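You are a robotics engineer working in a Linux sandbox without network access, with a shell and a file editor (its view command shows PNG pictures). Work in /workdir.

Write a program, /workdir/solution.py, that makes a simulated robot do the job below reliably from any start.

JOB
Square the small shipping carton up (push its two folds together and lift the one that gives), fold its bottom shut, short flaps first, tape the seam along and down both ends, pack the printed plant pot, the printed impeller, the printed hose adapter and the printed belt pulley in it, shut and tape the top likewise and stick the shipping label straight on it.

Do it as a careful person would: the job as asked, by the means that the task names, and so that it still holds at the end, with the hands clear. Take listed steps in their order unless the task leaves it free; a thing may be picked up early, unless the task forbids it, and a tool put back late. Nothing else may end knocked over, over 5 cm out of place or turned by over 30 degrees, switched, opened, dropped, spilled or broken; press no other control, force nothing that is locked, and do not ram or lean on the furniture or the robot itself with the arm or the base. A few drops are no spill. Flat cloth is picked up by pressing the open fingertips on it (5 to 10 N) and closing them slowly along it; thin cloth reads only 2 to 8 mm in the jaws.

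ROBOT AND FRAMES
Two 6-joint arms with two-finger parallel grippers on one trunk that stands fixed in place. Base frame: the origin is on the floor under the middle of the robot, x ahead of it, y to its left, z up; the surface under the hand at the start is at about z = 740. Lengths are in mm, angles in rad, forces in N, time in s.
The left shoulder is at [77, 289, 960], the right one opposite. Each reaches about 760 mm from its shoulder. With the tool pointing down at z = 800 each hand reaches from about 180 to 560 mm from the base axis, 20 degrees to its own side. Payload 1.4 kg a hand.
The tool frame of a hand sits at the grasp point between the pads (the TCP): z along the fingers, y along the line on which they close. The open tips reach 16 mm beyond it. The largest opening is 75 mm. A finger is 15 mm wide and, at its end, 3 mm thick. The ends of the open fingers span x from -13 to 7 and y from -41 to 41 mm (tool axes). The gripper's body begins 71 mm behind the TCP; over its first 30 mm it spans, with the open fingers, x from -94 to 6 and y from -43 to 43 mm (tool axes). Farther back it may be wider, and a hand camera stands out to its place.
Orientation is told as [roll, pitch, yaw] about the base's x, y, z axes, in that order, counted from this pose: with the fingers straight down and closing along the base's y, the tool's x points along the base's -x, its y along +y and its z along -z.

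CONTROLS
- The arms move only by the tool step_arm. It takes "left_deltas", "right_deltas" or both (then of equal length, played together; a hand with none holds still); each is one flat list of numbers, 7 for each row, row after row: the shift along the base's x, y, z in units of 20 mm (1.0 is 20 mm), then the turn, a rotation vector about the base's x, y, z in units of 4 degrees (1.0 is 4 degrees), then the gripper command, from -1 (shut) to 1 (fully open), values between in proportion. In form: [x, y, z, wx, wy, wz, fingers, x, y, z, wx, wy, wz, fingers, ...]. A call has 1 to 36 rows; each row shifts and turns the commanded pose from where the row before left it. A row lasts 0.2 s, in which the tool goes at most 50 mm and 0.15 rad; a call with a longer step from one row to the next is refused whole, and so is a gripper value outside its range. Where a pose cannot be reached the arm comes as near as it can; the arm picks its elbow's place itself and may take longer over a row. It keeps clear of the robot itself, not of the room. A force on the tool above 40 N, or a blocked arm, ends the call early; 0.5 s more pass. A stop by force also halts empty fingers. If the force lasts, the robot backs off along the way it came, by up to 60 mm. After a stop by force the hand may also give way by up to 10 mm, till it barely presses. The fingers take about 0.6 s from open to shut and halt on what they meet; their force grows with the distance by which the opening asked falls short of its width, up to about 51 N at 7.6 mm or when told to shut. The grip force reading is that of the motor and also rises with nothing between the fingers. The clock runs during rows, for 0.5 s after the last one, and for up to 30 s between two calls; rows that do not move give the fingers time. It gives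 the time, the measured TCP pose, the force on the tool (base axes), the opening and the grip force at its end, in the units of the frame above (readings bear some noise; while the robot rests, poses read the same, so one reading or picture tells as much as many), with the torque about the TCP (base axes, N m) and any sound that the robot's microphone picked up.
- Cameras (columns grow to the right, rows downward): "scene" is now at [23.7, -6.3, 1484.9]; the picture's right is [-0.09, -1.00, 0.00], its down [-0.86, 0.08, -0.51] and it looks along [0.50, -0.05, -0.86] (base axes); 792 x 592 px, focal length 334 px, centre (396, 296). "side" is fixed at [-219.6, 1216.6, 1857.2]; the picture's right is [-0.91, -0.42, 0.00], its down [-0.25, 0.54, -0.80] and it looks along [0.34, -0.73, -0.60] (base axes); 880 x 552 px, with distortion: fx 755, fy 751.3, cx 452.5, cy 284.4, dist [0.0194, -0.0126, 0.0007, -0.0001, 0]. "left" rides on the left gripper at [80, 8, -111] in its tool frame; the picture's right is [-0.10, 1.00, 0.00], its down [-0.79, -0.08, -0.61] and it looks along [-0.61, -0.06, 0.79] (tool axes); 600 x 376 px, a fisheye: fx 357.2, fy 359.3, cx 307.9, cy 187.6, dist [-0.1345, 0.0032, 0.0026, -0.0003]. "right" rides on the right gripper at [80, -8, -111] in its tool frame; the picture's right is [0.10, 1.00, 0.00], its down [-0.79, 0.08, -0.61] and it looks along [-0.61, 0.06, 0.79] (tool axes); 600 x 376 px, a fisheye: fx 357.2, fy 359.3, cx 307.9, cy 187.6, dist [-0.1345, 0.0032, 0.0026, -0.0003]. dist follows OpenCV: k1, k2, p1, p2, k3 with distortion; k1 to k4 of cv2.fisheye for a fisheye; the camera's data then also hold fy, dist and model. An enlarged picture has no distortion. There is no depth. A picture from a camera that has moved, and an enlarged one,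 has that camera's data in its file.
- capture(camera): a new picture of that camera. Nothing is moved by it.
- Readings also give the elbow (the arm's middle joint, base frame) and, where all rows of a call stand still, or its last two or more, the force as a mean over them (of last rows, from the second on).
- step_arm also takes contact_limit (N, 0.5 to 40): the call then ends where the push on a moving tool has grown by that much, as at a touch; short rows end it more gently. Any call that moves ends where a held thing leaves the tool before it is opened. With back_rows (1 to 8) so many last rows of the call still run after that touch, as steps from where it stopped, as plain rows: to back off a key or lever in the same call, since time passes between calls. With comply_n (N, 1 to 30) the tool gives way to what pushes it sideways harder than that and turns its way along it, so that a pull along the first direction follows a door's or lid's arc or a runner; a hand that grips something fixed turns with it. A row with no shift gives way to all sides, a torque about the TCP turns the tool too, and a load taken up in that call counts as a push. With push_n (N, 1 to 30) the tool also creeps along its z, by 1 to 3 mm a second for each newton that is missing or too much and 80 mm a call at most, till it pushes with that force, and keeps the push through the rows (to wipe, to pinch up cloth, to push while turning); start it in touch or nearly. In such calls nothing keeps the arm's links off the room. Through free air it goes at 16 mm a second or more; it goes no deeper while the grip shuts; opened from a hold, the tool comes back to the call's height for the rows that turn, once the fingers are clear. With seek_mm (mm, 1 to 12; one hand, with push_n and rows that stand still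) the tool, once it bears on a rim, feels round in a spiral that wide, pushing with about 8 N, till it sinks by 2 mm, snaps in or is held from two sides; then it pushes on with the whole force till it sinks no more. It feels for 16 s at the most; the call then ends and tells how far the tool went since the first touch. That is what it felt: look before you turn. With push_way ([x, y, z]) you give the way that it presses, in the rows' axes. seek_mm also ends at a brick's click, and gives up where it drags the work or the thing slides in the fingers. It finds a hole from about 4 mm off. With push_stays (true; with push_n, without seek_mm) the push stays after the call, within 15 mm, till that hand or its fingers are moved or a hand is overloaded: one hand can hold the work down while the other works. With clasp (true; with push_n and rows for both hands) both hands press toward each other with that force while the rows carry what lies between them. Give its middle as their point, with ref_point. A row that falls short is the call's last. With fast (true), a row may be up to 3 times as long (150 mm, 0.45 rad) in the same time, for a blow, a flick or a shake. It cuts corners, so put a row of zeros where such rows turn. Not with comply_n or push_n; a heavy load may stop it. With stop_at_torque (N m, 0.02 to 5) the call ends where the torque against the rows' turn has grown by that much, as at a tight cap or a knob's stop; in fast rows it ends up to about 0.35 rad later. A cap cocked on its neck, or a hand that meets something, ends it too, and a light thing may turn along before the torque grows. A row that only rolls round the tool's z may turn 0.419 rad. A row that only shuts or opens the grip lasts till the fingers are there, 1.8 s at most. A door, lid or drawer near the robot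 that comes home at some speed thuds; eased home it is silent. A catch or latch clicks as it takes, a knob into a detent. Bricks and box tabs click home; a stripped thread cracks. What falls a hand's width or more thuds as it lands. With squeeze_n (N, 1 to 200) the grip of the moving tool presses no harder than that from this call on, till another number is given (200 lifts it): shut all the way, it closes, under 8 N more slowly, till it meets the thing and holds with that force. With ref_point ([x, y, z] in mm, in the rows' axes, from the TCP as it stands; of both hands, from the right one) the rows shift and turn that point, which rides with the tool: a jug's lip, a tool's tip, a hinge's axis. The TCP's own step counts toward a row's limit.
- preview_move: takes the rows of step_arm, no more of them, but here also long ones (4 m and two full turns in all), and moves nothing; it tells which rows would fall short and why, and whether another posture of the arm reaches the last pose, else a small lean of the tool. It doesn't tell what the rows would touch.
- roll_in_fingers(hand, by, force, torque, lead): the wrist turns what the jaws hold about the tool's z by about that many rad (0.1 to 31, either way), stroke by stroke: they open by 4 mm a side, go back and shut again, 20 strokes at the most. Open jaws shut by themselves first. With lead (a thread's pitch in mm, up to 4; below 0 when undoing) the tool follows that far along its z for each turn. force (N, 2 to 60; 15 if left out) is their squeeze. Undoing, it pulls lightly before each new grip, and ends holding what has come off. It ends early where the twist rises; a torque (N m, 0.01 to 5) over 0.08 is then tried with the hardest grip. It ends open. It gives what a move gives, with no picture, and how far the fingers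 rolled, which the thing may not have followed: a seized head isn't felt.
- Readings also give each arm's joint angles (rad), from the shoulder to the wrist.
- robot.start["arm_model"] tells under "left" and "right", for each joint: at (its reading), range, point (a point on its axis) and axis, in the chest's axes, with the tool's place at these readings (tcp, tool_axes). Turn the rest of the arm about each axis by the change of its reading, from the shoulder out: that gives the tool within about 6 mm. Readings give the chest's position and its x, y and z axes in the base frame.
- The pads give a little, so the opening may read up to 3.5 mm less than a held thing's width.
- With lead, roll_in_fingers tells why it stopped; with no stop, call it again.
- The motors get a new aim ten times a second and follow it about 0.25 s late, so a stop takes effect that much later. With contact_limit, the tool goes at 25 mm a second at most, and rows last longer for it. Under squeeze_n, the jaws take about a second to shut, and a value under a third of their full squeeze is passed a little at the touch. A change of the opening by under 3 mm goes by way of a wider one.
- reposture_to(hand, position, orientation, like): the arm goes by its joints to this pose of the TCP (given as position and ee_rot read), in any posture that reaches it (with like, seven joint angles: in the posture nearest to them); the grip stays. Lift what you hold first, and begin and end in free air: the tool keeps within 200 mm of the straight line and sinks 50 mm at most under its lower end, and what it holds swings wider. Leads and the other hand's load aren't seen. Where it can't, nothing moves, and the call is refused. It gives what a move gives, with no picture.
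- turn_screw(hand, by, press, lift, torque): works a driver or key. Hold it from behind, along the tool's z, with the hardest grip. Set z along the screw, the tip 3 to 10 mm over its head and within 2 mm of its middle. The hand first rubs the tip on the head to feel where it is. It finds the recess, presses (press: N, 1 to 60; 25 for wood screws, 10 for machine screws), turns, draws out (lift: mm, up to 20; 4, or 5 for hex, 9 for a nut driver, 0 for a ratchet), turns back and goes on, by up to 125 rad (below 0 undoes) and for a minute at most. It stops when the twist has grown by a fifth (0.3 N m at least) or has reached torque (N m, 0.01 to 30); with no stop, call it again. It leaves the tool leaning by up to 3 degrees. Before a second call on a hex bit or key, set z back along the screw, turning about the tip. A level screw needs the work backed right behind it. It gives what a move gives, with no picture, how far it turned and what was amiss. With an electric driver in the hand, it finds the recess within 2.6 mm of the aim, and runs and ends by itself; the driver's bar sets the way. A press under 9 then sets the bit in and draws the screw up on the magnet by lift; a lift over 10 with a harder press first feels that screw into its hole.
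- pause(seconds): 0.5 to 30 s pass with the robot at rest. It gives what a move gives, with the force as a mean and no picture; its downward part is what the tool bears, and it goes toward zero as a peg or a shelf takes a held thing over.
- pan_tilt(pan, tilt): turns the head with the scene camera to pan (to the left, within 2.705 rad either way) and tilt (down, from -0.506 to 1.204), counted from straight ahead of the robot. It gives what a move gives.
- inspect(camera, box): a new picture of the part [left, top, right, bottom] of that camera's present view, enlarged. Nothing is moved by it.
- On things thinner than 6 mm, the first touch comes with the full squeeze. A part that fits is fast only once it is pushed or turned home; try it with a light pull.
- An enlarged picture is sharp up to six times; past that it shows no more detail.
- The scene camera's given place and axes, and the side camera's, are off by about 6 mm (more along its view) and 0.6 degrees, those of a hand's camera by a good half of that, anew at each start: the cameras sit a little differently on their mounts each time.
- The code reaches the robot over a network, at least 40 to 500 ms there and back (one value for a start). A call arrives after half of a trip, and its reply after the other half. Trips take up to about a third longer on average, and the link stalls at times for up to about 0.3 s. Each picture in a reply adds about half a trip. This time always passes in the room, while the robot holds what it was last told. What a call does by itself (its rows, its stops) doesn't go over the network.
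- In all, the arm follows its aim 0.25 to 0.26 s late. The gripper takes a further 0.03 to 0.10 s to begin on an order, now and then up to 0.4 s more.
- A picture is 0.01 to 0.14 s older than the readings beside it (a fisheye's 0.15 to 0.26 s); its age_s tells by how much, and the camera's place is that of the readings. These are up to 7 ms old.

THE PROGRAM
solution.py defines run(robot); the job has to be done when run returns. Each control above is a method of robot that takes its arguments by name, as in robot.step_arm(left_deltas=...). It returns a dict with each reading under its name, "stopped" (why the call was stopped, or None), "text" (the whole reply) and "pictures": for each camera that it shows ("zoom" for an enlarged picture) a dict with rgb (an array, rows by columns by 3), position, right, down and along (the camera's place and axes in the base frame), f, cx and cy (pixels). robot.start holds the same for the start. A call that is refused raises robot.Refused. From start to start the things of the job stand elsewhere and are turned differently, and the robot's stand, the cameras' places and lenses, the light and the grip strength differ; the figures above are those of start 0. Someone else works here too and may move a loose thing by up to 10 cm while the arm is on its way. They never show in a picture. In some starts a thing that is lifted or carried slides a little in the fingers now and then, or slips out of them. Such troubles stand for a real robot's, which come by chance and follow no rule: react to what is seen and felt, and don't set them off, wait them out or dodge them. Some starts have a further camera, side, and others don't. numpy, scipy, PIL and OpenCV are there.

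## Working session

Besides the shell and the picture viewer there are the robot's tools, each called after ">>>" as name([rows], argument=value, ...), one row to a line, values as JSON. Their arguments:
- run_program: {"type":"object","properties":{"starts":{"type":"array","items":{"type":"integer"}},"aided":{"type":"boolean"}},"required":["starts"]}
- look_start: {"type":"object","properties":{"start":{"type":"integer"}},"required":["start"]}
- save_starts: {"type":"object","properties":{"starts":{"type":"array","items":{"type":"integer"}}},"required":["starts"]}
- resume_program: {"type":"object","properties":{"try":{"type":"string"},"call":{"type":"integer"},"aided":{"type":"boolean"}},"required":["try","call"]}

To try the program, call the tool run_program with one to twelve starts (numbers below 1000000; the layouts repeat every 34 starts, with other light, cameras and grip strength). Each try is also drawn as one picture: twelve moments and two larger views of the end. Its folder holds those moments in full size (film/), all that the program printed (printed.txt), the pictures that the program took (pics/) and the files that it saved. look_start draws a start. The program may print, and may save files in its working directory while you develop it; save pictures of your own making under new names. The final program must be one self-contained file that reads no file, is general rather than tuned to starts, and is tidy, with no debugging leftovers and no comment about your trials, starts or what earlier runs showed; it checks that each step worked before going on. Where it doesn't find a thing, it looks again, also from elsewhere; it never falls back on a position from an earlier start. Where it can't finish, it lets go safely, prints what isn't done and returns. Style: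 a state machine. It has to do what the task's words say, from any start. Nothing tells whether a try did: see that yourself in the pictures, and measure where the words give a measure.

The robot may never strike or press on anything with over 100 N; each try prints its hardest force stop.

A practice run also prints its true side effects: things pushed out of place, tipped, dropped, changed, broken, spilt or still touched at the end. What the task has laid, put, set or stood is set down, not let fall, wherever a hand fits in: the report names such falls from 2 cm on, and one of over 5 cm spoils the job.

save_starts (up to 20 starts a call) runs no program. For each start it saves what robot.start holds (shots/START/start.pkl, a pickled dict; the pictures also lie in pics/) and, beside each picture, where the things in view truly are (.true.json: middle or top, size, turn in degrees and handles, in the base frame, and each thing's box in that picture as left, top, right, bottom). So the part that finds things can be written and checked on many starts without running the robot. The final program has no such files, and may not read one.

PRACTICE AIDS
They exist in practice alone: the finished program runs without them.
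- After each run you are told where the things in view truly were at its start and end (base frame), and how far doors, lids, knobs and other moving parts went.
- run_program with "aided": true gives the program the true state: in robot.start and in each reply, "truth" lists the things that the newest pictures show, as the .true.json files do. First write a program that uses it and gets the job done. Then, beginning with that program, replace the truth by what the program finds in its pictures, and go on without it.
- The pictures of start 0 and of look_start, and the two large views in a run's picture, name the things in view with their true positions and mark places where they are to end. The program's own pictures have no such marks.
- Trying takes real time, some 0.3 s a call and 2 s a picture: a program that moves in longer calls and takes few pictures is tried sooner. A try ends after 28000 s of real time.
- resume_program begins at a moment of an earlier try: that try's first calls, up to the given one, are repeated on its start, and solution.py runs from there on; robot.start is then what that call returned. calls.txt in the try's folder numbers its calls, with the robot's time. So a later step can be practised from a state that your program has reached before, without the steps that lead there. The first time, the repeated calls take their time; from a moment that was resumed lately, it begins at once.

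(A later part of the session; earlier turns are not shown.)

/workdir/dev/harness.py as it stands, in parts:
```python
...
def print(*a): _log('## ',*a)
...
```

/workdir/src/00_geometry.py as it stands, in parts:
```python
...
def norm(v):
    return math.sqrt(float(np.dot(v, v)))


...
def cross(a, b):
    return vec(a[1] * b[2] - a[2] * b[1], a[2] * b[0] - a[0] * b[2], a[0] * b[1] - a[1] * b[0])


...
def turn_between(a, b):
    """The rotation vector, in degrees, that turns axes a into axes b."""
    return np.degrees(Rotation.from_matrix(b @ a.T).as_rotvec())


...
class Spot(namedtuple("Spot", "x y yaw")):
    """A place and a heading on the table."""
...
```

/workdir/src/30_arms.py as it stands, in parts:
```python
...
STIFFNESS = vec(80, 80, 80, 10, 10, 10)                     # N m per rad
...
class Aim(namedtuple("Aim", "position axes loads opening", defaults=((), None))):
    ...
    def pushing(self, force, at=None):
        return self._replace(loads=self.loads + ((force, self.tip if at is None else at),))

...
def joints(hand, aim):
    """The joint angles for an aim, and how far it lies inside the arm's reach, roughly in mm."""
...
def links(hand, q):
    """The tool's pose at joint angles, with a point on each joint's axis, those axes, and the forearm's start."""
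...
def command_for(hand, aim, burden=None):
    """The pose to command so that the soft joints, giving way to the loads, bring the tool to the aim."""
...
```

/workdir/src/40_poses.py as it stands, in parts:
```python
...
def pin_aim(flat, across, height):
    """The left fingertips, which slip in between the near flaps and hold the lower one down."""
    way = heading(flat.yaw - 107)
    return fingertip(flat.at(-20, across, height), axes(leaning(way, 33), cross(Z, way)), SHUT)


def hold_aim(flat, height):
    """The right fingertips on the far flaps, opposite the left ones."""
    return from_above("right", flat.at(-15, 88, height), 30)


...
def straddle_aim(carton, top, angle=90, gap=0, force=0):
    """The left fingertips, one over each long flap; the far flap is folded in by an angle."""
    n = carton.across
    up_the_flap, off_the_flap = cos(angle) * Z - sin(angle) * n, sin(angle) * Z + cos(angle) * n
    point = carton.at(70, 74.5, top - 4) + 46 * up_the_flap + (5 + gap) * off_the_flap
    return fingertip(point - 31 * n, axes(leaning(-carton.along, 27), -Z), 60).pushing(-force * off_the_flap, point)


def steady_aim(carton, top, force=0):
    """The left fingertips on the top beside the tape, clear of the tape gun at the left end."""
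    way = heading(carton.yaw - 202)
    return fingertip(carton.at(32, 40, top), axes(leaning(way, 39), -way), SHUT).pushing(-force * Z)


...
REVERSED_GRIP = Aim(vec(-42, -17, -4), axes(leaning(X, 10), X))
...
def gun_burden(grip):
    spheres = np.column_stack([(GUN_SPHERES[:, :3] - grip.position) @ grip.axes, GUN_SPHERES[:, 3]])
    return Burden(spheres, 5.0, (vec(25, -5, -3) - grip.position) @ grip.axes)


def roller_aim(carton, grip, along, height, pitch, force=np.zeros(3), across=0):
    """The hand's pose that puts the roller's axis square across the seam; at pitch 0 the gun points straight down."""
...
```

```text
truly, at the start (base frame, mm): printed plant pot middle [419.0, 220.0, 764.0], turned -177.0 degrees; small shipping carton inside top [445.0, 47.0, 818.0], turned -114.0 degrees; printed impeller middle [504.0, 391.0, 753.0], turned -45.0 degrees; printed hose adapter middle [356.0, -278.0, 759.0], turned -85.0 degrees; printed belt pulley middle [362.0, -364.0, 751.0], turned 75.0 degrees; shipping label middle [663.0, 262.0, 815.0], turned -16.0 degrees; small shipping carton back bottom flap middle [344.0, -73.0, 751.0], turned to 0.0 degrees (shut 90.0, open 0.0); small shipping carton back wall middle [426.0, -109.0, 751.0], turned to 178.0 degrees (shut 90.0, open 0.0); small shipping carton left bottom flap middle [422.0, 95.0, 748.0], turned to 0.0 degrees (shut 90.0, open 0.0); small shipping carton front bottom flap middle [404.0, 64.0, 742.0], turned to 0.0 degrees (shut 90.0, open 0.0); small shipping carton right top flap middle [490.0, -175.0, 744.0], turned to -0.0 degrees (shut 90.0, open 0.0); small shipping carton back top flap middle [507.0, -144.0, 751.0], turned to 0.0 degrees (shut 90.0, open 0.0); small shipping carton left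 wall middle [500.0, 61.0, 748.0], turned to 2.0 degrees (shut 90.0, open 0.0); small shipping carton left top flap middle [577.0, 27.0, 748.0], turned to 0.0 degrees (shut 90.0, open 0.0); small shipping carton front top flap middle [567.0, -7.0, 742.0], turned to 0.0 degrees (shut 90.0, open 0.0); cooling duct middle [405.0, 482.0, 750.0], turned -90.0 degrees
truly, at the end (base frame, mm): small shipping carton middle [403.0, -155.0, 866.0], turned -41.0 degrees; printed plant pot middle [397.0, 344.0, 764.0], turned -128.0 degrees; small shipping carton inside top [453.0, -97.0, 911.0], turned -41.0 degrees; printed impeller middle [504.0, 391.0, 753.0], turned -45.0 degrees; printed hose adapter middle [458.0, -476.0, 759.0], turned -142.0 degrees; printed belt pulley middle [427.0, -327.0, 751.0], turned 127.0 degrees; shipping label middle [663.0, 262.0, 815.0], turned -16.0 degrees; small shipping carton front bottom flap middle [428.0, -126.0, 917.0], turned to 90.6 degrees (shut 90.0, open 0.0); small shipping carton right bottom flap middle [511.0, -146.0, 909.0], turned to 96.0 degrees (shut 90.0, open 0.0); small shipping carton back bottom flap middle [482.0, -70.0, 917.0], turned to 90.5 degrees (shut 90.0, open 0.0); small shipping carton left bottom flap middle [398.0, -50.0, 907.0], turned to 99.1 degrees (shut 90.0, open 0.0); small shipping carton right wall middle [539.0, -171.0, 866.0], turned to 88.2 degrees (shut 90.0, open 0.0)
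truly, parts that move: small shipping carton back bottom flap turns from 90 (shut) to 0 (open) degrees: 0 at the start, -1.5 to 90.6 on the way, 90.5 at the end; small shipping carton back wall turns from 90 (shut) to 0 (open) degrees: 178 at the start, 45 to 178 on the way, 91.8 at the end; small shipping carton left bottom flap turns from 90 (shut) to 0 (open) degrees: 0 at the start, 0 to 164.5 on the way, 99.1 at the end; small shipping carton front bottom flap turns from 90 (shut) to 0 (open) degrees: 0 at the start, -0.1 to 90.7 on the way, 90.6 at the end; small shipping carton right top flap turns from 90 (shut) to 0 (open) degrees: -0 at the start, -0 to -0 on the way, 0 at the end; small shipping carton back top flap turns from 90 (shut) to 0 (open) degrees: 0 at the start, 0 to 1.8 on the way, 0.3 at the end; small shipping carton left wall turns from 90 (shut) to 0 (open) degrees: 2 at the start, 2 to 135 on the way, 88.2 at the end; small shipping carton left top flap turns from 90 (shut) to 0 (open) degrees: 0 at the start, 0 to 0.4 on the way, 0.3 at the end

start 8: the program ran to its end; ended at 908 s after 426 calls; force stops 3, the hardest at 40 N; side effects: none; picture: runs/091_start8/film.png
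truly, at the start (base frame, mm): small shipping carton middle [424.0, -26.0, 742.0], turned -79.0 degrees; printed plant pot middle [364.0, 359.0, 764.0], turned -7.0 degrees; small shipping carton inside top [380.0, -34.0, 818.0], turned -79.0 degrees; printed impeller middle [611.0, 130.0, 753.0], turned 91.0 degrees; printed hose adapter middle [311.0, -262.0, 759.0], turned 70.0 degrees; printed belt pulley middle [319.0, -412.0, 751.0], turned -21.0 degrees; shipping label middle [567.0, 278.0, 815.0], turned -43.0 degrees; small shipping carton back bottom flap middle [365.0, -190.0, 751.0], turned to 0.0 degrees (shut 90.0, open 0.0); cooling duct middle [355.0, 482.0, 750.0], turned -90.0 degrees; steel thumb nut middle [350.0, 600.0, 749.0], turned -90.0 degrees; small shipping carton back wall middle [452.0, -173.0, 751.0], turned to 178.0 degrees (shut 90.0, open 0.0); silicone heater cover middle [440.0, 470.0, 751.0], turned -90.0 degrees; small shipping carton front bottom flap middle [337.0, -43.0, 742.0], turned to 0.0 degrees (shut 90.0, open 0.0); small shipping carton left bottom flap middle [334.0, -7.0, 748.0], turned to 0.0 degrees (shut 90.0, open 0.0); clogged nozzle middle [520.0, 484.0, 764.0], turned -90.0 degrees; small shipping carton back top flap middle [539.0, -157.0, 751.0], turned to 0.0 degrees (shut 90.0, open 0.0)
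truly, at the end (base frame, mm): small shipping carton middle [488.0, 85.0, 792.0], turned -87.0 degrees; printed plant pot middle [389.0, 68.0, 768.0], turned -106.0 degrees; small shipping carton inside top [411.0, 81.0, 748.0], turned -87.0 degrees; printed impeller middle [431.0, 12.0, 762.0], turned 20.0 degrees; printed hose adapter middle [430.0, 99.0, 765.0], turned 140.0 degrees; printed belt pulley middle [386.0, 154.0, 758.0], turned 112.0 degrees; shipping label middle [568.0, 277.0, 815.0], turned -43.0 degrees; small shipping carton left top flap middle [406.0, 193.0, 877.0], turned to -2.3 degrees (shut 90.0, open 0.0); small shipping carton back top flap middle [335.0, 75.0, 881.0], turned to 0.7 degrees (shut 90.0, open 0.0); small shipping carton front top flap middle [486.0, 85.0, 881.0], turned to 2.9 degrees (shut 90.0, open 0.0); small shipping carton right top flap middle [417.0, -33.0, 877.0], turned to -1.9 degrees (shut 90.0, open 0.0); small shipping carton left wall middle [406.0, 192.0, 792.0], turned to 88.8 degrees (shut 90.0, open 0.0)
truly, parts that move: small shipping carton back bottom flap turns from 90 (shut) to 0 (open) degrees: 0 at the start, -2.1 to 90.9 on the way, 90.1 at the end; small shipping carton back wall turns from 90 (shut) to 0 (open) degrees: 178 at the start, 45 to 178 on the way, 91.2 at the end; small shipping carton front bottom flap turns from 90 (shut) to 0 (open) degrees: 0 at the start, -0.1 to 91 on the way, 90.3 at the end; small shipping carton left bottom flap turns from 90 (shut) to 0 (open) degrees: 0 at the start, 0 to 171.7 on the way, 90 at the end; small shipping carton back top flap turns from 90 (shut) to 0 (open) degrees: 0 at the start, -0.3 to 2.3 on the way, 0.7 at the end; small shipping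 carton left top flap turns from 90 (shut) to 0 (open) degrees: 0 at the start, -24.5 to 2.6 on the way, -2.3 at the end; small shipping carton front top flap turns from 90 (shut) to 0 (open) degrees: 0 at the start, -0.6 to 15.4 on the way, 2.9 at the end; small shipping carton left wall turns from 90 (shut) to 0 (open) degrees: 2 at the start, 2 to 135 on the way, 88.8 at the end

start 10: the program ran to its end; ended at 549 s after 270 calls; force stops 0; side effects: none; picture: runs/091_start10/film.png
truly, at the start (base frame, mm): small shipping carton middle [450.0, -9.0, 742.0], turned -58.0 degrees; printed plant pot middle [410.0, 309.0, 764.0], turned 88.0 degrees; small shipping carton inside top [412.0, -32.0, 818.0], turned -58.0 degrees; printed impeller middle [358.0, 207.0, 753.0], turned 123.0 degrees; printed hose adapter middle [365.0, -257.0, 759.0], turned 107.0 degrees; printed belt pulley middle [350.0, -423.0, 751.0], turned 85.0 degrees; shipping label middle [613.0, 323.0, 815.0], turned -10.0 degrees; cooling duct middle [405.0, 532.0, 750.0], turned -90.0 degrees; small shipping carton front bottom flap middle [375.0, -56.0, 742.0], turned to 0.0 degrees (shut 90.0, open 0.0); small shipping carton left bottom flap middle [360.0, -24.0, 748.0], turned to 0.0 degrees (shut 90.0, open 0.0); steel thumb nut middle [400.0, 650.0, 749.0], turned -90.0 degrees; silicone heater cover middle [490.0, 520.0, 751.0], turned -90.0 degrees; small shipping carton back bottom flap middle [454.0, -183.0, 751.0], turned to 0.0 degrees (shut 90.0, open 0.0); small shipping carton left wall middle [432.0, 21.0, 748.0], turned to 2.0 degrees (shut 90.0, open 0.0); clogged nozzle middle [570.0, 534.0, 764.0], turned -90.0 degrees; new nozzle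 middle [570.0, 486.0, 764.0], turned -90.0 degrees
truly, at the end (base frame, mm): small shipping carton middle [470.0, -163.0, 866.0], turned -18.0 degrees; printed plant pot middle [410.0, 309.0, 764.0], turned 88.0 degrees; small shipping carton inside top [494.0, -90.0, 911.0], turned -18.0 degrees; printed impeller middle [336.0, 278.0, 753.0], turned 165.0 degrees; printed hose adapter middle [367.0, -336.0, 759.0], turned 107.0 degrees; printed belt pulley middle [350.0, -423.0, 751.0], turned 85.0 degrees; shipping label middle [613.0, 323.0, 815.0], turned -10.0 degrees; small shipping carton front bottom flap middle [482.0, -127.0, 917.0], turned to 90.6 degrees (shut 90.0, open 0.0); small shipping carton left bottom flap middle [426.0, -69.0, 905.0], turned to 102.5 degrees (shut 90.0, open 0.0); small shipping carton right bottom flap middle [568.0, -113.0, 911.0], turned to 92.8 degrees (shut 90.0, open 0.0); small shipping carton back bottom flap middle [512.0, -56.0, 917.0], turned to 90.3 degrees (shut 90.0, open 0.0)
truly, parts that move: small shipping carton front bottom flap turns from 90 (shut) to 0 (open) degrees: 0 at the start, -0.1 to 90.6 on the way, 90.6 at the end; small shipping carton left bottom flap turns from 90 (shut) to 0 (open) degrees: 0 at the start, 0 to 169.7 on the way, 102.5 at the end; small shipping carton back bottom flap turns from 90 (shut) to 0 (open) degrees: 0 at the start, -3.2 to 90.4 on the way, 90.3 at the end; small shipping carton left wall turns from 90 (shut) to 0 (open) degrees: 2 at the start, 2 to 135 on the way, 87.5 at the end; small shipping carton left top flap turns from 90 (shut) to 0 (open) degrees: 0 at the start, 0 to 0.4 on the way, 0.3 at the end; small shipping carton front top flap turns from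 90 (shut) to 0 (open) degrees: 0 at the start, 0 to 3.2 on the way, 0.5 at the end; small shipping carton back wall turns from 90 (shut) to 0 (open) degrees: 178 at the start, 45 to 178 on the way, 92.5 at the end; small shipping carton back top flap turns from 90 (shut) to 0 (open) degrees: 0 at the start, -2.7 to 2.5 on the way, -0.6 at the end

start 11: the program ran to its end; ended at 545 s after 241 calls; force stops 0; side effects: order gun is still touched; picture: runs/091_start11/film.png
truly, at the start (base frame, mm): small shipping carton middle [430.0, 35.0, 742.0], turned -90.0 degrees; printed plant pot middle [314.0, 305.0, 764.0], turned 136.0 degrees; small shipping carton inside top [385.0, 35.0, 818.0], turned -90.0 degrees; printed impeller middle [428.0, 319.0, 753.0], turned -107.0 degrees; printed hose adapter middle [330.0, -281.0, 759.0], turned -151.0 degrees; printed belt pulley middle [325.0, -386.0, 751.0], turned 62.0 degrees; shipping label middle [542.0, 257.0, 815.0], turned -45.0 degrees; small shipping carton back bottom flap middle [341.0, -115.0, 751.0], turned to 0.0 degrees (shut 90.0, open 0.0); steel thumb nut middle [350.0, 600.0, 749.0], turned -90.0 degrees; cooling duct middle [355.0, 482.0, 750.0], turned -90.0 degrees; small shipping carton back wall middle [430.0, -115.0, 751.0], turned to 178.0 degrees (shut 90.0, open 0.0); small shipping carton front bottom flap middle [341.0, 35.0, 742.0], turned to 0.0 degrees (shut 90.0, open 0.0); silicone heater cover middle [440.0, 470.0, 751.0], turned -90.0 degrees; small shipping carton left bottom flap middle [345.0, 70.0, 748.0], turned to 0.0 degrees (shut 90.0, open 0.0); small shipping carton back top flap middle [519.0, -115.0, 751.0], turned to 0.0 degrees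 (shut 90.0, open 0.0); small shipping carton left wall middle [430.0, 70.0, 748.0], turned to 2.0 degrees (shut 90.0, open 0.0)
truly, at the end (base frame, mm): small shipping carton middle [383.0, -125.0, 866.0], turned -46.0 degrees; printed plant pot middle [318.0, 340.0, 764.0], turned 144.0 degrees; small shipping carton inside top [438.0, -72.0, 911.0], turned -46.0 degrees; printed impeller middle [406.0, 344.0, 753.0], turned -71.0 degrees; printed hose adapter middle [486.0, -524.0, 759.0], turned -92.0 degrees; printed belt pulley middle [325.0, -386.0, 751.0], turned 62.0 degrees; shipping label middle [542.0, 257.0, 815.0], turned -45.0 degrees; red tape gun middle [290.0, 98.0, 1043.0], turned -52.0 degrees; small shipping carton left bottom flap middle [387.0, -22.0, 905.0], turned to 102.7 degrees (shut 90.0, open 0.0); small shipping carton back bottom flap middle [470.0, -50.0, 917.0], turned to 90.5 degrees (shut 90.0, open 0.0); small shipping carton front bottom flap middle [410.0, -99.0, 917.0], turned to 90.5 degrees (shut 90.0, open 0.0); small shipping carton left wall middle [362.0, 6.0, 866.0], turned to 87.4 degrees (shut 90.0, open 0.0); small shipping carton back wall middle [498.0, -23.0, 866.0], turned to 92.6 degrees (shut 90.0, open 0.0); small shipping carton right bottom flap middle [493.0, -127.0, 908.0], turned to 98.5 degrees (shut 90.0, open 0.0); small shipping carton left top flap middle [363.0, 6.0, 782.0], turned to 0.3 degrees (shut 90.0, open 0.0); small shipping carton right wall middle [518.0, -155.0, 866.0], turned to 87.4 degrees (shut 90.0, open 0.0)
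truly, parts that move: small shipping carton back bottom flap turns from 90 (shut) to 0 (open) degrees: 0 at the start, -1.7 to 90.6 on the way, 90.5 at the end; small shipping carton back wall turns from 90 (shut) to 0 (open) degrees: 178 at the start, 45 to 178 on the way, 92.6 at the end; small shipping carton front bottom flap turns from 90 (shut) to 0 (open) degrees: 0 at the start, -0.1 to 90.6 on the way, 90.5 at the end; small shipping carton left bottom flap turns from 90 (shut) to 0 (open) degrees: 0 at the start, 0 to 169.7 on the way, 102.7 at the end; small shipping carton back top flap turns from 90 (shut) to 0 (open) degrees: 0 at the start, 0 to 1.3 on the way, 0.5 at the end; small shipping carton left wall turns from 90 (shut) to 0 (open) degrees: 2 at the start, 2 to 135 on the way, 87.4 at the end; small shipping carton left top flap turns from 90 (shut) to 0 (open) degrees: 0 at the start, 0 to 0.4 on the way, 0.3 at the end; small shipping carton front top flap turns from 90 (shut) to 0 (open) degrees: 0 at the start, -0.2 to 3.7 on the way, 2 at the end

start 14: the program ran to its end; ended at 374 s after 200 calls; force stops 0; side effects: none; picture: runs/091_start14/film.png
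truly, at the start (base frame, mm): small shipping carton middle [505.0, 58.0, 742.0], turned -78.0 degrees; printed plant pot middle [425.0, 374.0, 764.0], turned 14.0 degrees; small shipping carton inside top [462.0, 49.0, 818.0], turned -78.0 degrees; printed impeller middle [378.0, 241.0, 753.0], turned -127.0 degrees; printed hose adapter middle [444.0, -263.0, 759.0], turned 175.0 degrees; printed belt pulley middle [408.0, -430.0, 751.0], turned 77.0 degrees; shipping label middle [545.0, 311.0, 815.0], turned -74.0 degrees; small shipping carton back bottom flap middle [449.0, -106.0, 751.0], turned to 0.0 degrees (shut 90.0, open 0.0); small shipping carton front bottom flap middle [418.0, 41.0, 742.0], turned to 0.0 degrees (shut 90.0, open 0.0); small shipping carton left bottom flap middle [415.0, 76.0, 748.0], turned to 0.0 degrees (shut 90.0, open 0.0); small shipping carton back wall middle [536.0, -88.0, 751.0], turned to 178.0 degrees (shut 90.0, open 0.0); small shipping carton left wall middle [498.0, 93.0, 748.0], turned to 2.0 degrees (shut 90.0, open 0.0); small shipping carton back top flap middle [623.0, -70.0, 751.0], turned to 0.0 degrees (shut 90.0, open 0.0); small shipping carton left top flap middle [581.0, 110.0, 748.0], turned to 0.0 degrees (shut 90.0, open 0.0); small shipping carton front top flap middle [592.0, 76.0, 742.0], turned to 0.0 degrees (shut 90.0, open 0.0); label feeder middle [570.0, 318.0, 777.0], turned -74.0 degrees
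truly, at the end (base frame, mm): small shipping carton middle [475.0, -17.0, 742.0], turned -88.0 degrees; printed plant pot middle [425.0, 374.0, 764.0], turned 14.0 degrees; small shipping carton inside top [431.0, -18.0, 818.0], turned -88.0 degrees; printed impeller middle [389.0, 290.0, 753.0], turned -178.0 degrees; printed hose adapter middle [389.0, -322.0, 759.0], turned 121.0 degrees; printed belt pulley middle [408.0, -430.0, 751.0], turned 77.0 degrees; shipping label middle [545.0, 311.0, 815.0], turned -74.0 degrees
truly, parts that move: small shipping carton back bottom flap turns from 90 (shut) to 0 (open) degrees: 0 at the start, 0 to 0 on the way, 0 at the end; small shipping carton front bottom flap turns from 90 (shut) to 0 (open) degrees: 0 at the start, -0.1 to 0.1 on the way, 0 at the end; small shipping carton left bottom flap turns from 90 (shut) to 0 (open) degrees: 0 at the start, 0 to 0.4 on the way, 0.3 at the end; small shipping carton back wall turns from 90 (shut) to 0 (open) degrees: 178 at the start, 178 to 178 on the way, 178 at the end; small shipping carton left wall turns from 90 (shut) to 0 (open) degrees: 2 at the start, 2 to 2 on the way, 2 at the end; small shipping carton back top flap turns from 90 (shut) to 0 (open) degrees: 0 at the start, 0 to 0.1 on the way, 0.1 at the end; small shipping carton left top flap turns from 90 (shut) to 0 (open) degrees: 0 at the start, 0 to 0.4 on the way, 0.3 at the end; small shipping carton front top flap turns from 90 (shut) to 0 (open) degrees: 0 at the start, 0 to 0 on the way, 0 at the end

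start 15: the program ran to its end; ended at 231 s after 164 calls; force stops 0; side effects: none; picture: runs/091_start15/film.png
truly, at the start (base frame, mm): small shipping carton middle [480.0, 85.0, 742.0], turned -90.0 degrees; printed plant pot middle [341.0, 229.0, 764.0], turned 101.0 degrees; small shipping carton inside top [435.0, 85.0, 818.0], turned -90.0 degrees; printed impeller middle [431.0, 282.0, 753.0], turned -127.0 degrees; printed hose adapter middle [349.0, -258.0, 759.0], turned -133.0 degrees; printed belt pulley middle [324.0, -354.0, 751.0], turned 83.0 degrees; shipping label middle [592.0, 307.0, 815.0], turned -45.0 degrees; small shipping carton back bottom flap middle [391.0, -65.0, 751.0], turned to 0.0 degrees (shut 90.0, open 0.0); small shipping carton left bottom flap middle [395.0, 120.0, 748.0], turned to 0.0 degrees (shut 90.0, open 0.0); small shipping carton front bottom flap middle [391.0, 85.0, 742.0], turned to 0.0 degrees (shut 90.0, open 0.0); small shipping carton back wall middle [480.0, -65.0, 751.0], turned to 178.0 degrees (shut 90.0, open 0.0); small shipping carton left wall middle [480.0, 120.0, 748.0], turned to 2.0 degrees (shut 90.0, open 0.0); small shipping carton left top flap middle [565.0, 120.0, 748.0], turned to 0.0 degrees (shut 90.0, open 0.0); small shipping carton back top flap middle [569.0, -65.0, 751.0], turned to 0.0 degrees (shut 90.0, open 0.0); label feeder middle [611.0, 326.0, 777.0], turned -45.0 degrees; small shipping carton front top flap middle [569.0, 85.0, 742.0], turned to 0.0 degrees (shut 90.0, open 0.0)
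truly, at the end (base frame, mm): small shipping carton middle [480.0, 85.0, 742.0], turned -90.0 degrees; printed plant pot middle [331.0, 334.0, 764.0], turned 122.0 degrees; small shipping carton inside top [435.0, 85.0, 818.0], turned -90.0 degrees; printed impeller middle [415.0, 337.0, 753.0], turned -133.0 degrees; printed hose adapter middle [401.0, -331.0, 759.0], turned -147.0 degrees; printed belt pulley middle [324.0, -354.0, 751.0], turned 83.0 degrees; shipping label middle [592.0, 307.0, 815.0], turned -45.0 degrees
truly, parts that move: small shipping carton back bottom flap turns from 90 (shut) to 0 (open) degrees: 0 at the start, 0 to 0 on the way, 0 at the end; small shipping carton left bottom flap turns from 90 (shut) to 0 (open) degrees: 0 at the start, 0 to 0 on the way, 0 at the end; small shipping carton front bottom flap turns from 90 (shut) to 0 (open) degrees: 0 at the start, 0 to 0 on the way, 0 at the end; small shipping carton back wall turns from 90 (shut) to 0 (open) degrees: 178 at the start, 178 to 178 on the way, 178 at the end; small shipping carton left wall turns from 90 (shut) to 0 (open) degrees: 2 at the start, 2 to 2 on the way, 2 at the end; small shipping carton left top flap turns from 90 (shut) to 0 (open) degrees: 0 at the start, 0 to 0 on the way, 0 at the end; small shipping carton back top flap turns from 90 (shut) to 0 (open) degrees: 0 at the start, 0 to 0 on the way, 0 at the end; small shipping carton front top flap turns from 90 (shut) to 0 (open) degrees: 0 at the start, 0 to 0 on the way, 0 at the end

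start 16: the program ran to its end; ended at 331 s after 174 calls; force stops 0; side effects: none; picture: runs/091_start16/film.png
truly, at the start (base frame, mm): small shipping carton middle [515.0, 75.0, 742.0], turned -101.0 degrees; printed plant pot middle [428.0, 347.0, 764.0], turned -81.0 degrees; small shipping carton inside top [472.0, 84.0, 818.0], turned -101.0 degrees; printed impeller middle [437.0, 246.0, 753.0], turned 29.0 degrees; printed hose adapter middle [360.0, -237.0, 759.0], turned -86.0 degrees; printed belt pulley middle [372.0, -363.0, 751.0], turned -109.0 degrees; shipping label middle [573.0, 331.0, 815.0], turned -36.0 degrees; small shipping carton back bottom flap middle [400.0, -55.0, 751.0], turned to 0.0 degrees (shut 90.0, open 0.0); small shipping carton right bottom flap middle [397.0, -91.0, 744.0], turned to -0.0 degrees (shut 90.0, open 0.0); cooling duct middle [405.0, 532.0, 750.0], turned -90.0 degrees; steel thumb nut middle [400.0, 650.0, 749.0], turned -90.0 degrees; small shipping carton back wall middle [487.0, -72.0, 751.0], turned to 178.0 degrees (shut 90.0, open 0.0); silicone heater cover middle [490.0, 520.0, 751.0], turned -90.0 degrees; small shipping carton front bottom flap middle [428.0, 92.0, 742.0], turned to 0.0 degrees (shut 90.0, open 0.0); small shipping carton left bottom flap middle [438.0, 126.0, 748.0], turned to 0.0 degrees (shut 90.0, open 0.0); small shipping carton back top flap middle [574.0, -89.0, 751.0], turned to 0.0 degrees (shut 90.0, open 0.0)
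truly, at the end (base frame, mm): small shipping carton middle [424.0, 51.0, 742.0], turned -112.0 degrees; printed plant pot middle [428.0, 347.0, 764.0], turned -81.0 degrees; small shipping carton inside top [382.0, 68.0, 818.0], turned -112.0 degrees; printed impeller middle [363.0, 279.0, 753.0], turned 124.0 degrees; printed hose adapter middle [357.0, -437.0, 759.0], turned -125.0 degrees; printed belt pulley middle [372.0, -363.0, 751.0], turned -109.0 degrees; shipping label middle [573.0, 331.0, 815.0], turned -36.0 degrees; small shipping carton back top flap middle [482.0, -43.0, 880.0], turned to 0.0 degrees (shut 90.0, open 0.0); small shipping carton left bottom flap middle [374.0, 156.0, 812.0], turned to 0.4 degrees (shut 90.0, open 0.0); small shipping carton back wall middle [400.0, -10.0, 880.0], turned to 116.1 degrees (shut 90.0, open 0.0); small shipping carton back bottom flap middle [317.0, 23.0, 880.0], turned to 0.0 degrees (shut 90.0, open 0.0); small shipping carton right top flap middle [450.0, -114.0, 810.0], turned to 0.0 degrees (shut 90.0, open 0.0)
truly, parts that move: small shipping carton back bottom flap turns from 90 (shut) to 0 (open) degrees: 0 at the start, 0 to 0 on the way, 0 at the end; small shipping carton right bottom flap turns from 90 (shut) to 0 (open) degrees: -0 at the start, -0 to 0.8 on the way, 0.8 at the end; small shipping carton back wall turns from 90 (shut) to 0 (open) degrees: 178 at the start, 45 to 178 on the way, 116.1 at the end; small shipping carton front bottom flap turns from 90 (shut) to 0 (open) degrees: 0 at the start, -0.1 to 0.1 on the way, 0.1 at the end; small shipping carton left bottom flap turns from 90 (shut) to 0 (open) degrees: 0 at the start, 0 to 0.4 on the way, 0.4 at the end; small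 shipping carton back top flap turns from 90 (shut) to 0 (open) degrees: 0 at the start, 0 to 0 on the way, 0 at the end; small shipping carton left wall turns from 90 (shut) to 0 (open) degrees: 2 at the start, 2 to 135 on the way, 63.9 at the end; small shipping carton left top flap turns from 90 (shut) to 0 (open) degrees: 0 at the start, 0 to 0.4 on the way, 0 at the end

start 17: the program ran to its end; ended at 320 s after 160 calls; force stops 0; side effects: none; picture: runs/091_start17/film.png
truly, at the start (base frame, mm): printed plant pot middle [361.0, 273.0, 764.0], turned 36.0 degrees; small shipping carton inside top [432.0, 97.0, 818.0], turned -98.0 degrees; printed impeller middle [660.0, 44.0, 753.0], turned -171.0 degrees; printed hose adapter middle [352.0, -256.0, 759.0], turned 139.0 degrees; printed belt pulley middle [336.0, -368.0, 751.0], turned 158.0 degrees; shipping label middle [598.0, 307.0, 815.0], turned -72.0 degrees; small shipping carton back bottom flap middle [367.0, -46.0, 751.0], turned to 0.0 degrees (shut 90.0, open 0.0); small shipping carton right bottom flap middle [366.0, -81.0, 744.0], turned to -0.0 degrees (shut 90.0, open 0.0); small shipping carton left bottom flap middle [397.0, 137.0, 748.0], turned to 0.0 degrees (shut 90.0, open 0.0); small shipping carton front bottom flap middle [388.0, 103.0, 742.0], turned to 0.0 degrees (shut 90.0, open 0.0); small shipping carton left wall middle [481.0, 125.0, 748.0], turned to 2.0 degrees (shut 90.0, open 0.0); small shipping carton back wall middle [455.0, -58.0, 751.0], turned to 178.0 degrees (shut 90.0, open 0.0); small shipping carton right wall middle [450.0, -93.0, 744.0], turned to 2.0 degrees (shut 90.0, open 0.0); small shipping carton left top flap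 middle [565.0, 113.0, 748.0], turned to 0.0 degrees (shut 90.0, open 0.0); small shipping carton right top flap middle [534.0, -105.0, 744.0], turned to -0.0 degrees (shut 90.0, open 0.0); small shipping carton back top flap middle [543.0, -70.0, 751.0], turned to 0.0 degrees (shut 90.0, open 0.0)
truly, at the end (base frame, mm): small shipping carton middle [316.0, -142.0, 866.0], turned -87.0 degrees; printed plant pot middle [361.0, 273.0, 764.0], turned 36.0 degrees; small shipping carton inside top [392.0, -139.0, 911.0], turned -87.0 degrees; printed impeller middle [475.0, 309.0, 753.0], turned -163.0 degrees; printed hose adapter middle [340.0, -444.0, 759.0], turned 103.0 degrees; printed belt pulley middle [336.0, -368.0, 751.0], turned 158.0 degrees; shipping label middle [598.0, 307.0, 815.0], turned -72.0 degrees; small shipping carton right bottom flap middle [395.0, -216.0, 933.0], turned to 58.2 degrees (shut 90.0, open 0.0); small shipping carton front bottom flap middle [316.0, -142.0, 955.0], turned to 0.0 degrees (shut 90.0, open 0.0); small shipping carton back bottom flap middle [469.0, -131.0, 955.0], turned to 0.0 degrees (shut 90.0, open 0.0); small shipping carton right wall middle [398.0, -248.0, 866.0], turned to 91.7 degrees (shut 90.0, open 0.0); small shipping carton left bottom flap middle [388.0, -29.0, 951.0], turned to 7.1 degrees (shut 90.0, open 0.0); small shipping carton back wall middle [469.0, -131.0, 866.0], turned to 88.3 degrees (shut 90.0, open 0.0); small shipping carton right top flap middle [397.0, -248.0, 782.0], turned to -0.0 degrees (shut 90.0, open 0.0); small shipping carton left wall middle [387.0, -25.0, 866.0], turned to 91.7 degrees (shut 90.0, open 0.0)
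truly, parts that move: small shipping carton back bottom flap turns from 90 (shut) to 0 (open) degrees: 0 at the start, 0 to 0 on the way, 0 at the end; small shipping carton right bottom flap turns from 90 (shut) to 0 (open) degrees: -0 at the start, -0 to 96.9 on the way, 58.2 at the end; small shipping carton left bottom flap turns from 90 (shut) to 0 (open) degrees: 0 at the start, 0 to 21.2 on the way, 7.1 at the end; small shipping carton front bottom flap turns from 90 (shut) to 0 (open) degrees: 0 at the start, -0.1 to 0.5 on the way, 0 at the end; small shipping carton left wall turns from 90 (shut) to 0 (open) degrees: 2 at the start, 2 to 135 on the way, 91.7 at the end; small shipping carton back wall turns from 90 (shut) to 0 (open) degrees: 178 at the start, 45 to 178 on the way, 88.3 at the end; small shipping carton right wall turns from 90 (shut) to 0 (open) degrees: 2 at the start, 2 to 135 on the way, 91.7 at the end; small shipping carton left top flap turns from 90 (shut) to 0 (open) degrees: 0 at the start, 0 to 0.4 on the way, 0.4 at the end

start 22: the program ran to its end; ended at 504 s after 236 calls; force stops 0; side effects: none; picture: runs/091_start22/film.png
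truly, at the start (base frame, mm): small shipping carton middle [461.0, 41.0, 742.0], turned -66.0 degrees; printed plant pot middle [586.0, 282.0, 764.0], turned -90.0 degrees; small shipping carton inside top [421.0, 23.0, 818.0], turned -66.0 degrees; printed impeller middle [455.0, 256.0, 753.0], turned -103.0 degrees; printed hose adapter middle [480.0, -288.0, 759.0], turned -179.0 degrees; printed belt pulley middle [510.0, -374.0, 751.0], turned -4.0 degrees; shipping label middle [714.0, 262.0, 815.0], turned -10.0 degrees; small shipping carton back bottom flap middle [442.0, -132.0, 751.0], turned to 0.0 degrees (shut 90.0, open 0.0); cooling duct middle [455.0, 532.0, 750.0], turned -90.0 degrees; steel thumb nut middle [450.0, 650.0, 749.0], turned -90.0 degrees; small shipping carton front bottom flap middle [380.0, 5.0, 742.0], turned to 0.0 degrees (shut 90.0, open 0.0); small shipping carton left bottom flap middle [370.0, 39.0, 748.0], turned to 0.0 degrees (shut 90.0, open 0.0); small shipping carton back wall middle [523.0, -95.0, 751.0], turned to 178.0 degrees (shut 90.0, open 0.0); silicone heater cover middle [540.0, 520.0, 751.0], turned -90.0 degrees; small shipping carton left wall middle [447.0, 74.0, 748.0], turned to 2.0 degrees (shut 90.0, open 0.0); clogged nozzle middle [620.0, 534.0, 764.0], turned -90.0 degrees
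truly, at the end (base frame, mm): small shipping carton middle [372.0, -96.0, 866.0], turned -88.0 degrees; printed plant pot middle [529.0, 339.0, 764.0], turned -84.0 degrees; small shipping carton inside top [449.0, -94.0, 911.0], turned -88.0 degrees; printed impeller middle [414.0, 309.0, 753.0], turned -95.0 degrees; printed hose adapter middle [452.0, -516.0, 759.0], turned -117.0 degrees; printed belt pulley middle [510.0, -374.0, 751.0], turned -4.0 degrees; shipping label middle [714.0, 262.0, 815.0], turned -10.0 degrees; small shipping carton right bottom flap middle [451.0, -171.0, 929.0], turned to 65.2 degrees (shut 90.0, open 0.0); small shipping carton front bottom flap middle [372.0, -96.0, 955.0], turned to 0.0 degrees (shut 90.0, open 0.0); small shipping carton back bottom flap middle [526.0, -91.0, 955.0], turned to 0.0 degrees (shut 90.0, open 0.0); small shipping carton right wall middle [453.0, -205.0, 866.0], turned to 90.1 degrees (shut 90.0, open 0.0); small shipping carton left bottom flap middle [445.0, 17.0, 951.0], turned to 1.5 degrees (shut 90.0, open 0.0); small shipping carton back wall middle [526.0, -91.0, 866.0], turned to 89.9 degrees (shut 90.0, open 0.0); small shipping carton right top flap middle [452.0, -205.0, 782.0], turned to 0.0 degrees (shut 90.0, open 0.0)
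truly, parts that move: small shipping carton back bottom flap turns from 90 (shut) to 0 (open) degrees: 0 at the start, 0 to 0 on the way, 0 at the end; small shipping carton front bottom flap turns from 90 (shut) to 0 (open) degrees: 0 at the start, -0.1 to 0.1 on the way, 0 at the end; small shipping carton left bottom flap turns from 90 (shut) to 0 (open) degrees: 0 at the start, 0 to 14.6 on the way, 1.5 at the end; small shipping carton back wall turns from 90 (shut) to 0 (open) degrees: 178 at the start, 45 to 178 on the way, 89.9 at the end; small shipping carton left wall turns from 90 (shut) to 0 (open) degrees: 2 at the start, 2 to 135 on the way, 90.1 at the end; small shipping carton left top flap turns from 90 (shut) to 0 (open) degrees: 0 at the start, 0 to 0.4 on the way, 0.3 at the end; small shipping carton front top flap turns from 90 (shut) to 0 (open) degrees: 0 at the start, -1.5 to 0.3 on the way, -0.5 at the end; small shipping carton back top flap turns from 90 (shut) to 0 (open) degrees: 0 at the start, 0 to 1.5 on the way, 1.1 at the end
```

```bash
cd /workdir; for d in runs/091_start*; do echo "--- $(basename $d)"; grep "^## \|EXC\|Error" $d/log.txt | cut -c1-190; done
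```

```text
--- 091_start0
##  stand_up: the carton does not look as it should
##  stand_up: the carton does not look as it should
##  fold_short_flaps: the short flaps did not go down
##  tape: the move ended early: stopped in row 18 (right hand): the arm was blocked; the commanded pose is now the measured one
--- 091_start10
##  fetch_gun: the tape gun was not under the hand
##  stand_up: the carton does not look as it should
##  tape: the roller did not bear on the carton
##  refold_long_flaps: the left hand cannot reach [ 427.  -60. 1009.]
--- 091_start11
##  tape: the move ended early: a pose was out of reach
##  recover: the move ended early: a pose was out of reach
##  recover: the move ended early: a pose was out of reach
##  recover: the move ended early: a pose was out of reach
##  recover: the move ended early: a pose was out of reach
--- 091_start14
##  Not done: square the carton up; fold its bottom shut; tape its bottom; pack the parts; fold its top shut; tape its top; stick the label on
--- 091_start15
##  fetch_gun: the tape gun was not under the hand
##  fetch_gun: the tape gun was not under the hand
##  fetch_gun: the tape gun was not under the hand
##  fetch_gun: the tape gun was not under the hand
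--- 091_start16
##  square: the move ended early: stopped in row 10 (right hand): the arm was blocked (hand on something outside); the commanded pose is now the measured one
##  square_again: the move ended early: a pose was out of reach
##  square_again: the move ended early: a pose was out of reach
##  square_again: the move ended early: a pose was out of reach
--- 091_start17
##  square: the move ended early: stopped in row 10 (right hand): the arm was blocked (hand on something outside); the commanded pose is now the measured one
##  fold_short_flaps: the short flaps did not go down
##  fold_short_flaps: the left hand cannot reach [413.  14. 881.]
##  fold_short_flaps: the left hand cannot reach [413.  14. 881.]
--- 091_start2
##  stand_up: the carton does not look as it should
##  tape: the move ended early: stopped in row 9 (left hand): the arm was blocked (hand on something outside); the commanded pose is now the measured one
##  tape: the move ended early: stopped in row 10 (left hand): the arm was blocked (hand on something outside); the commanded pose is now the measured one
##  tape: the move ended early: stopped in row 2 (left hand): the arm was blocked (hand on something outside); the commanded pose is now the measured one
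--- 091_start22
##  fold_short_flaps: the short flaps did not go down
##  fold_short_flaps: the short flaps did not go down
##  fold_short_flaps: the short flaps did not go down
##  fold_short_flaps: the short flaps did not go down
--- 091_start3
##  make_room: the impeller was not under the hand
##  stand_up: the carton does not look as it should
##  stand_up: the right hand cannot reach [636. -67. 881.]
##  stand_up: the right hand cannot reach [636. -67. 881.]
--- 091_start4
##  stand_up: the carton does not look as it should
##  tape: the move ended early: stopped in row 10 (left hand): the arm was blocked (hand on something outside); the commanded pose is now the measured one
##  tape: the move ended early: stopped in row 10 (left hand): the arm was blocked (hand on something outside); the commanded pose is now the measured one
##  tape: the move ended early: stopped in row 10 (left hand): the arm was blocked (hand on something outside); the commanded pose is now the measured one
--- 091_start8
##  pack: the belt pulley was not under the hand
##  fold_short_flaps: the move ended early: stopped in row 2 (left hand): the force on the tool passed its limit at 40 N (the readings are from after the stop); the commanded pose is now the
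##  fold_short_flaps: the move ended early: stopped in row 2 (left hand): the force on the tool passed its limit at 40 N (the readings are from after the stop); the commanded pose is now the
##  fold_short_flaps: the move ended early: stopped in row 2 (left hand): the force on the tool passed its limit at 40 N (the readings are from after the stop); the commanded pose is now the
```

```bash
cd /workdir; c() { grep -v "tou |\|reach_rou\|resync" | sed 's/ [bflr][btw]=.*//' | cut -c1-170; }; for s in 2 4; do echo "--- $s"; grep -B6 -m1 "^##  tape" runs/091_start$s/log.txt | cut -c1-150; done; echo --- 0;  grep -B9 -m1 "^##  tape" runs/091_start0/log.txt | c; for s in 16 17; do echo "--- $s"; grep -B4 -m1 "^##  square" runs/091_start$s/log.txt | cut -c1-150; done; echo --- 11; grep -B5 -A6 -m1 "^##  tape" runs/091_start11/log.txt | cut -c1-220; echo --- 10; grep -B12 -m1 "^##  tape" runs/091_start10/log.txt | c
```

```text
--- 2
#175 374s tape:687 tou |l 440,-34,918 e2,-2,10 F1,-2,4 w0.0
#176 376s tape:689 tap |l 440,-33,916 e2,-1,-1 F2,-1,6 w0.0
#177 378s tape:690 tap |l 438,-31,914 e0,1,-4 F2,-2,14 w0.0 |r 257,125,1020 e0,1,3 F0,2,-4 w21.9
   ! heard: rip
   ! stopped in row 9 (left hand): the arm was blocked (hand on something outside); the commanded pose is now the measured one
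#178 381s tape:691 pre |l 447,-38,921 e0,0,0 F-1,0,0 w0.0 |r 260,121,1007 e0,0,0 F0,2,-2 w21.9
##  tape: the move ended early: stopped in row 9 (left hand): the arm was blocked (hand on something outside); the commanded pose is now the measured 
--- 4
#224 426s tape:687 tou |l 442,-30,914 e4,-2,10 F2,0,4 w0.0
#225 428s tape:689 tap |l 442,-28,913 e4,-1,-2 F-2,1,6 w0.0
#226 430s tape:690 tap |l 441,-26,911 e3,2,-4 F1,-1,14 w0.0 |r 256,129,1015 e-4,1,3 F-1,3,-4 w21.7
   ! heard: rip
   ! stopped in row 10 (left hand): the arm was blocked (hand on something outside); the commanded pose is now the measured one
#227 433s tape:691 pre |l 447,-33,917 e0,0,0 F0,0,-1 w0.0 |r 261,122,1000 e0,0,0 F0,1,-2 w21.7
##  tape: the move ended early: stopped in row 10 (left hand): the arm was blocked (hand on something outside); the commanded pose is now the measured
--- 0
   ! heard: rip, rip
#232 518s tape:677 pre |r 552,-149,1089 e18,-14,-1 F4,0,8 w22.0
#233 522s tape:681 tap |l 375,-5,987 e2,1,-3 F1,0,-1 w59.5
#234 526s tape:682 tra |l 397,300,1221 e3,0,1 F0,-3,-4 w59.5
   ! heard: rip, rip, rip, rip
#235 531s tape:683 pre |r 462,-60,1093 e8,-11,-3 F2,0,7 w22.0
   ! heard: rip, rip, rip
   ! stopped in row 18 (right hand): the arm was blocked; the commanded pose is now the measured one
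#236 535s tape:683 pre |r 387,16,1084 e0,0,0 F0,-1,0 w22.0
##  tape: the move ended early: stopped in row 18 (right hand): the arm was blocked; the commanded pose is now the measured one
--- 16
#93 141s pin:380 tou |l 372,22,755 e3,-2,7 F-2,0,6 w0.0 |r 574,33,762 e8,3,14 F-2,-1,2 w0.0
#94 142s pin:380 tou |l 373,21,755 e4,-2,10 F-2,2,7 w0.0 |r 573,33,763 e8,3,11 F-1,-1,0 w0.0
   ! stopped in row 10 (right hand): the arm was blocked (hand on something outside); the commanded pose is now the measured one
#95 145s pin:382 pin |r 577,35,768 e0,0,0 F-2,-1,0 w0.0
##  square: the move ended early: stopped in row 10 (right hand): the arm was blocked (hand on something outside); the commanded pose is now the measu
--- 17
   > fit_carton #91 465,33,91 [] q0.95 | in 421,33,818 bb=0 bt=0 bw=178 fb=0 ft=0 lb=0 lt=0 lw=2 rt=0 rw=2
#92 154s pin:380 tou |l 366,7,759 e5,-2,11 F-2,3,6 w0.0 |r 562,18,759 e6,2,11 F-1,-1,2 w0.0
   ! stopped in row 10 (right hand): the arm was blocked (hand on something outside); the commanded pose is now the measured one
#93 157s pin:382 pin |r 566,19,762 e0,0,0 F1,0,0 w0.0
##  square: the move ended early: stopped in row 10 (right hand): the arm was blocked (hand on something outside); the commanded pose is now the measu
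--- 11
#222 512s tape:686 tra |l 455,-8,954 e0,5,-2 F-8,5,-3 w0.0
#223 514s tape:687 tou |l 463,-28,927 e3,2,13 F-5,4,3 w0.0
#224 515s tape:687 tou |l 463,-29,927 e3,2,10 F-3,3,2 w0.0
   ! left hand out of reach, approached as far as the arm can: row 6 (row 6: the arm would meet the other arm; short by 4.0 mm and 0.017 rad)
#225 518s tape:689 tap |l 463,-28,925 e0,0,0 F0,0,8 w0.0
##  tape: the move ended early: a pose was out of reach
== recover call 225
#227 522s draw_back:118 dra |l 436,-2,938 e-25,20,-40 F-10,5,-3 w0.0
   ! right hand out of reach, approached as far as the arm can: row 4 (row 4: the arm would meet the other arm; short by 11.0 mm and 0.0 rad)
#228 524s draw_back:118 dra |r 274,143,1038 e0,0,0 F0,0,-6 w21.8
   ! right hand out of reach, approached as far as the arm can: row 1 (row 1: the arm would meet the other arm; short by 21.0 mm and 0.035 rad)
#229 525s lay_gun:325 tra |r 276,139,1048 e0,0,0 F-1,4,-5 w21.8
--- 10
#237 461s tape:683 pre |r 455,-71,1086 e6,-9,-1 F2,0,7 w21.9
   ! heard: rip, rip, rip
#238 465s tape:683 pre |r 387,4,1080 e7,-7,6 F0,-2,7 w21.9
#239 469s tape:683 pre |r 331,65,1053 e5,-8,5 F2,-1,10 w21.9
#240 475s tape:685 tap |r 283,118,1006 e2,-3,9 F0,0,-2 w21.9
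#241 479s tape:686 tra |l 453,-27,957 e0,0,0 F-9,5,-3 w0.0
#244 483s tape:689 tap |l 459,-46,925 e0,-2,-2 F4,-3,8 w0.0
#245 485s tape:690 tap |l 458,-44,922 e-2,0,-5 F2,-1,15 w0.0 |r 286,115,1002 e0,-2,5 F0,3,-5 w21.9
#246 488s tape:691 pre |l 458,-43,922 e-2,1,-5 F0,-2,10 w0.0 |r 296,97,998 e2,-21,8 F-5,0,-3 w21.9
#247 489s tape:691 pre |l 464,-42,923 e5,2,-4 F4,-4,10 w0.0 |r 311,80,995 e4,-27,5 F-6,7,-8 w21.9
##  tape: the roller did not bear on the carton
```

```bash
cd /workdir; cat dev/lib.py | head -30; cat > /tmp/a.py <<'EOF'
exec(open('/workdir/dev/lib.py').read())
def info(tag,hand,aim,burden=None):
    loads = aim.loads + (((burden.weight * Z, aim.position + aim.axes @ burden.centre),) if burden else ())
    q = joints(hand, aim)[0]
    nominal, points, turns, _ = links(hand, q)
    give = sum((np.cross(at - points, force) * turns).sum(1) for force, at in loads) / 1000 / STIFFNESS
    lead = norm(links(hand, q + give)[0].position - nominal.position)
    c=command_for(hand,aim,burden)
    print(tag,'lead %.0f'%lead,'capped %.0f'%norm(c.position-aim.position),'ang %.1f'%norm(turn_between(aim.axes,c.axes)),'give',np.round(give,2))
for nm,fl in (('16',Spot(487,30,88)),('17',Spot(465,33,91)),('x',Spot(420,30,90))):
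    info('hold '+nm,'right',hold_aim(fl,10).pushing(-11*Z))
    info('pin '+nm,'left',pin_aim(fl,-112,5).pushing(3*fl.across-15*Z))
C=Spot(449,-96,138)
for top in (181,108):
    info('steady','left',steady_aim(C,top,15))
    info('steady+4','left',steady_aim(C,top,15).pushing(4*C.along))
    h=straddle_aim(C,top).pushing(-20*Z)
    info('hold','left',h); info('hold-4','left',h.pushing(-4*C.along))
    for st in ((-104,12,-15),(-41,12,-15),(25,12,5),(65,12,28),(99,12,48)):
        info('roll %s'%(st,),'right',roller_aim(C,REVERSED_GRIP,st[0],top+st[1],st[2],-12*Z),gun_burden(REVERSED_GRIP))
    info('wall1','right',roller_aim(C,REVERSED_GRIP,-125,top-52,-15,8*C.along),gun_burden(REVERSED_GRIP))
    info('wall2','right',roller_aim(C,REVERSED_GRIP,125,top-15,63,-8*C.along-2*Z),gun_burden(REVERSED_GRIP))
EOF
python3 /tmp/a.py
```

```text
import sys,glob,json,time,os,pickle
exec(compile(''.join(open(f).read() for f in sorted(glob.glob('/workdir/src/*.py'))),'src','exec'))
np.set_printoptions(precision=1,suppress=True,linewidth=170,legacy='1.25') if np.__version__>='2' else np.set_printoptions(precision=1,suppress=True,linewidth=170)
def load(f):
    f=f[:-4] if f.endswith('.png') else f
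    p={k:(np.array(v) if isinstance(v,list) else v) for k,v in json.load(open(f+'.json')).items()}
    p['rgb']=cv2.imread(f+'.png')[...,::-1]; return p
def draw(v,bodies,im=None):
    im=np.clip(v.rgb[...,::-1]*1.3,0,255).astype(np.uint8).copy() if im is None else im
    for b in bodies: cv2.polylines(im,[cv2.convexHull((v.pixels(b)*16).astype(np.int32))],True,(255,255,0),1,cv2.LINE_AA,4)
    return im
hold 16 lead 106 capped 98 ang 15.7 give [ 0.   0.1  0.1  0.2  0.  -0. ]
pin 16 lead 68 capped 68 ang 12.2 give [-0.   0.1  0.   0.1 -0.1  0. ]
hold 17 lead 101 capped 98 ang 15.8 give [ 0.   0.1  0.1  0.2  0.  -0. ]
pin 17 lead 63 capped 63 ang 11.5 give [-0.   0.1  0.   0.1 -0.1  0. ]
hold x lead 86 capped 86 ang 14.0 give [ 0.   0.1  0.   0.1 -0.   0. ]
pin x lead 56 capped 56 ang 10.6 give [-0.   0.1  0.   0.1 -0.1  0. ]
steady lead 102 capped 98 ang 18.6 give [ 0.   0.1  0.1  0.2  0.  -0. ]
steady+4 lead 124 capped 99 ang 20.1 give [-0.   0.1  0.1  0.3  0.   0. ]
hold lead 102 capped 98 ang 19.4 give [ 0.   0.1  0.1  0.1 -0.   0. ]
hold-4 lead 83 capped 83 ang 13.7 give [-0.   0.1  0.1  0.1 -0.   0. ]
roll (-104, 12, -15) lead 35 capped 35 ang 4.2 give [ 0.   0.   0.   0.   0.  -0.1]
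roll (-41, 12, -15) lead 35 capped 35 ang 4.6 give [ 0.   0.   0.   0.   0.  -0.1]
roll (25, 12, 5) lead 60 capped 60 ang 11.1 give [ 0.   0.   0.   0.1  0.  -0. ]
roll (65, 12, 28) lead 70 capped 70 ang 13.4 give [ 0.   0.   0.   0.2 -0.   0.1]
roll (99, 12, 48) lead 47 capped 47 ang 8.1 give [ 0.   0.   0.   0.1 -0.   0.1]
wall1 lead 61 capped 61 ang 18.5 give [ 0.  -0.   0.   0.1 -0.2  0.2]
wall2 lead 43 capped 43 ang 12.7 give [-0.  -0.   0.   0.   0.1 -0.1]
steady lead 106 capped 98 ang 17.7 give [ 0.   0.1  0.1  0.2  0.  -0. ]
steady+4 lead 133 capped 100 ang 18.9 give [-0.   0.1  0.1  0.3  0.   0. ]
hold lead 109 capped 99 ang 18.0 give [ 0.   0.1  0.1  0.1 -0.  -0. ]
hold-4 lead 84 capped 84 ang 13.1 give [-0.   0.1  0.1  0.1 -0.   0. ]
roll (-104, 12, -15) lead 34 capped 34 ang 4.2 give [ 0.   0.   0.   0.   0.  -0.1]
roll (-41, 12, -15) lead 34 capped 34 ang 4.5 give [ 0.   0.   0.   0.   0.  -0.1]
roll (25, 12, 5) lead 60 capped 60 ang 11.0 give [ 0.   0.   0.   0.1  0.  -0. ]
roll (65, 12, 28) lead 70 capped 70 ang 13.3 give [ 0.   0.   0.   0.2 -0.   0.1]
roll (99, 12, 48) lead 45 capped 45 ang 8.0 give [ 0.   0.   0.   0.1 -0.   0.1]
wall1 lead 61 capped 61 ang 19.0 give [ 0.  -0.   0.   0.1 -0.2  0.2]
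wall2 lead 43 capped 43 ang 12.9 give [-0.  -0.   0.   0.   0.1 -0.1]
```

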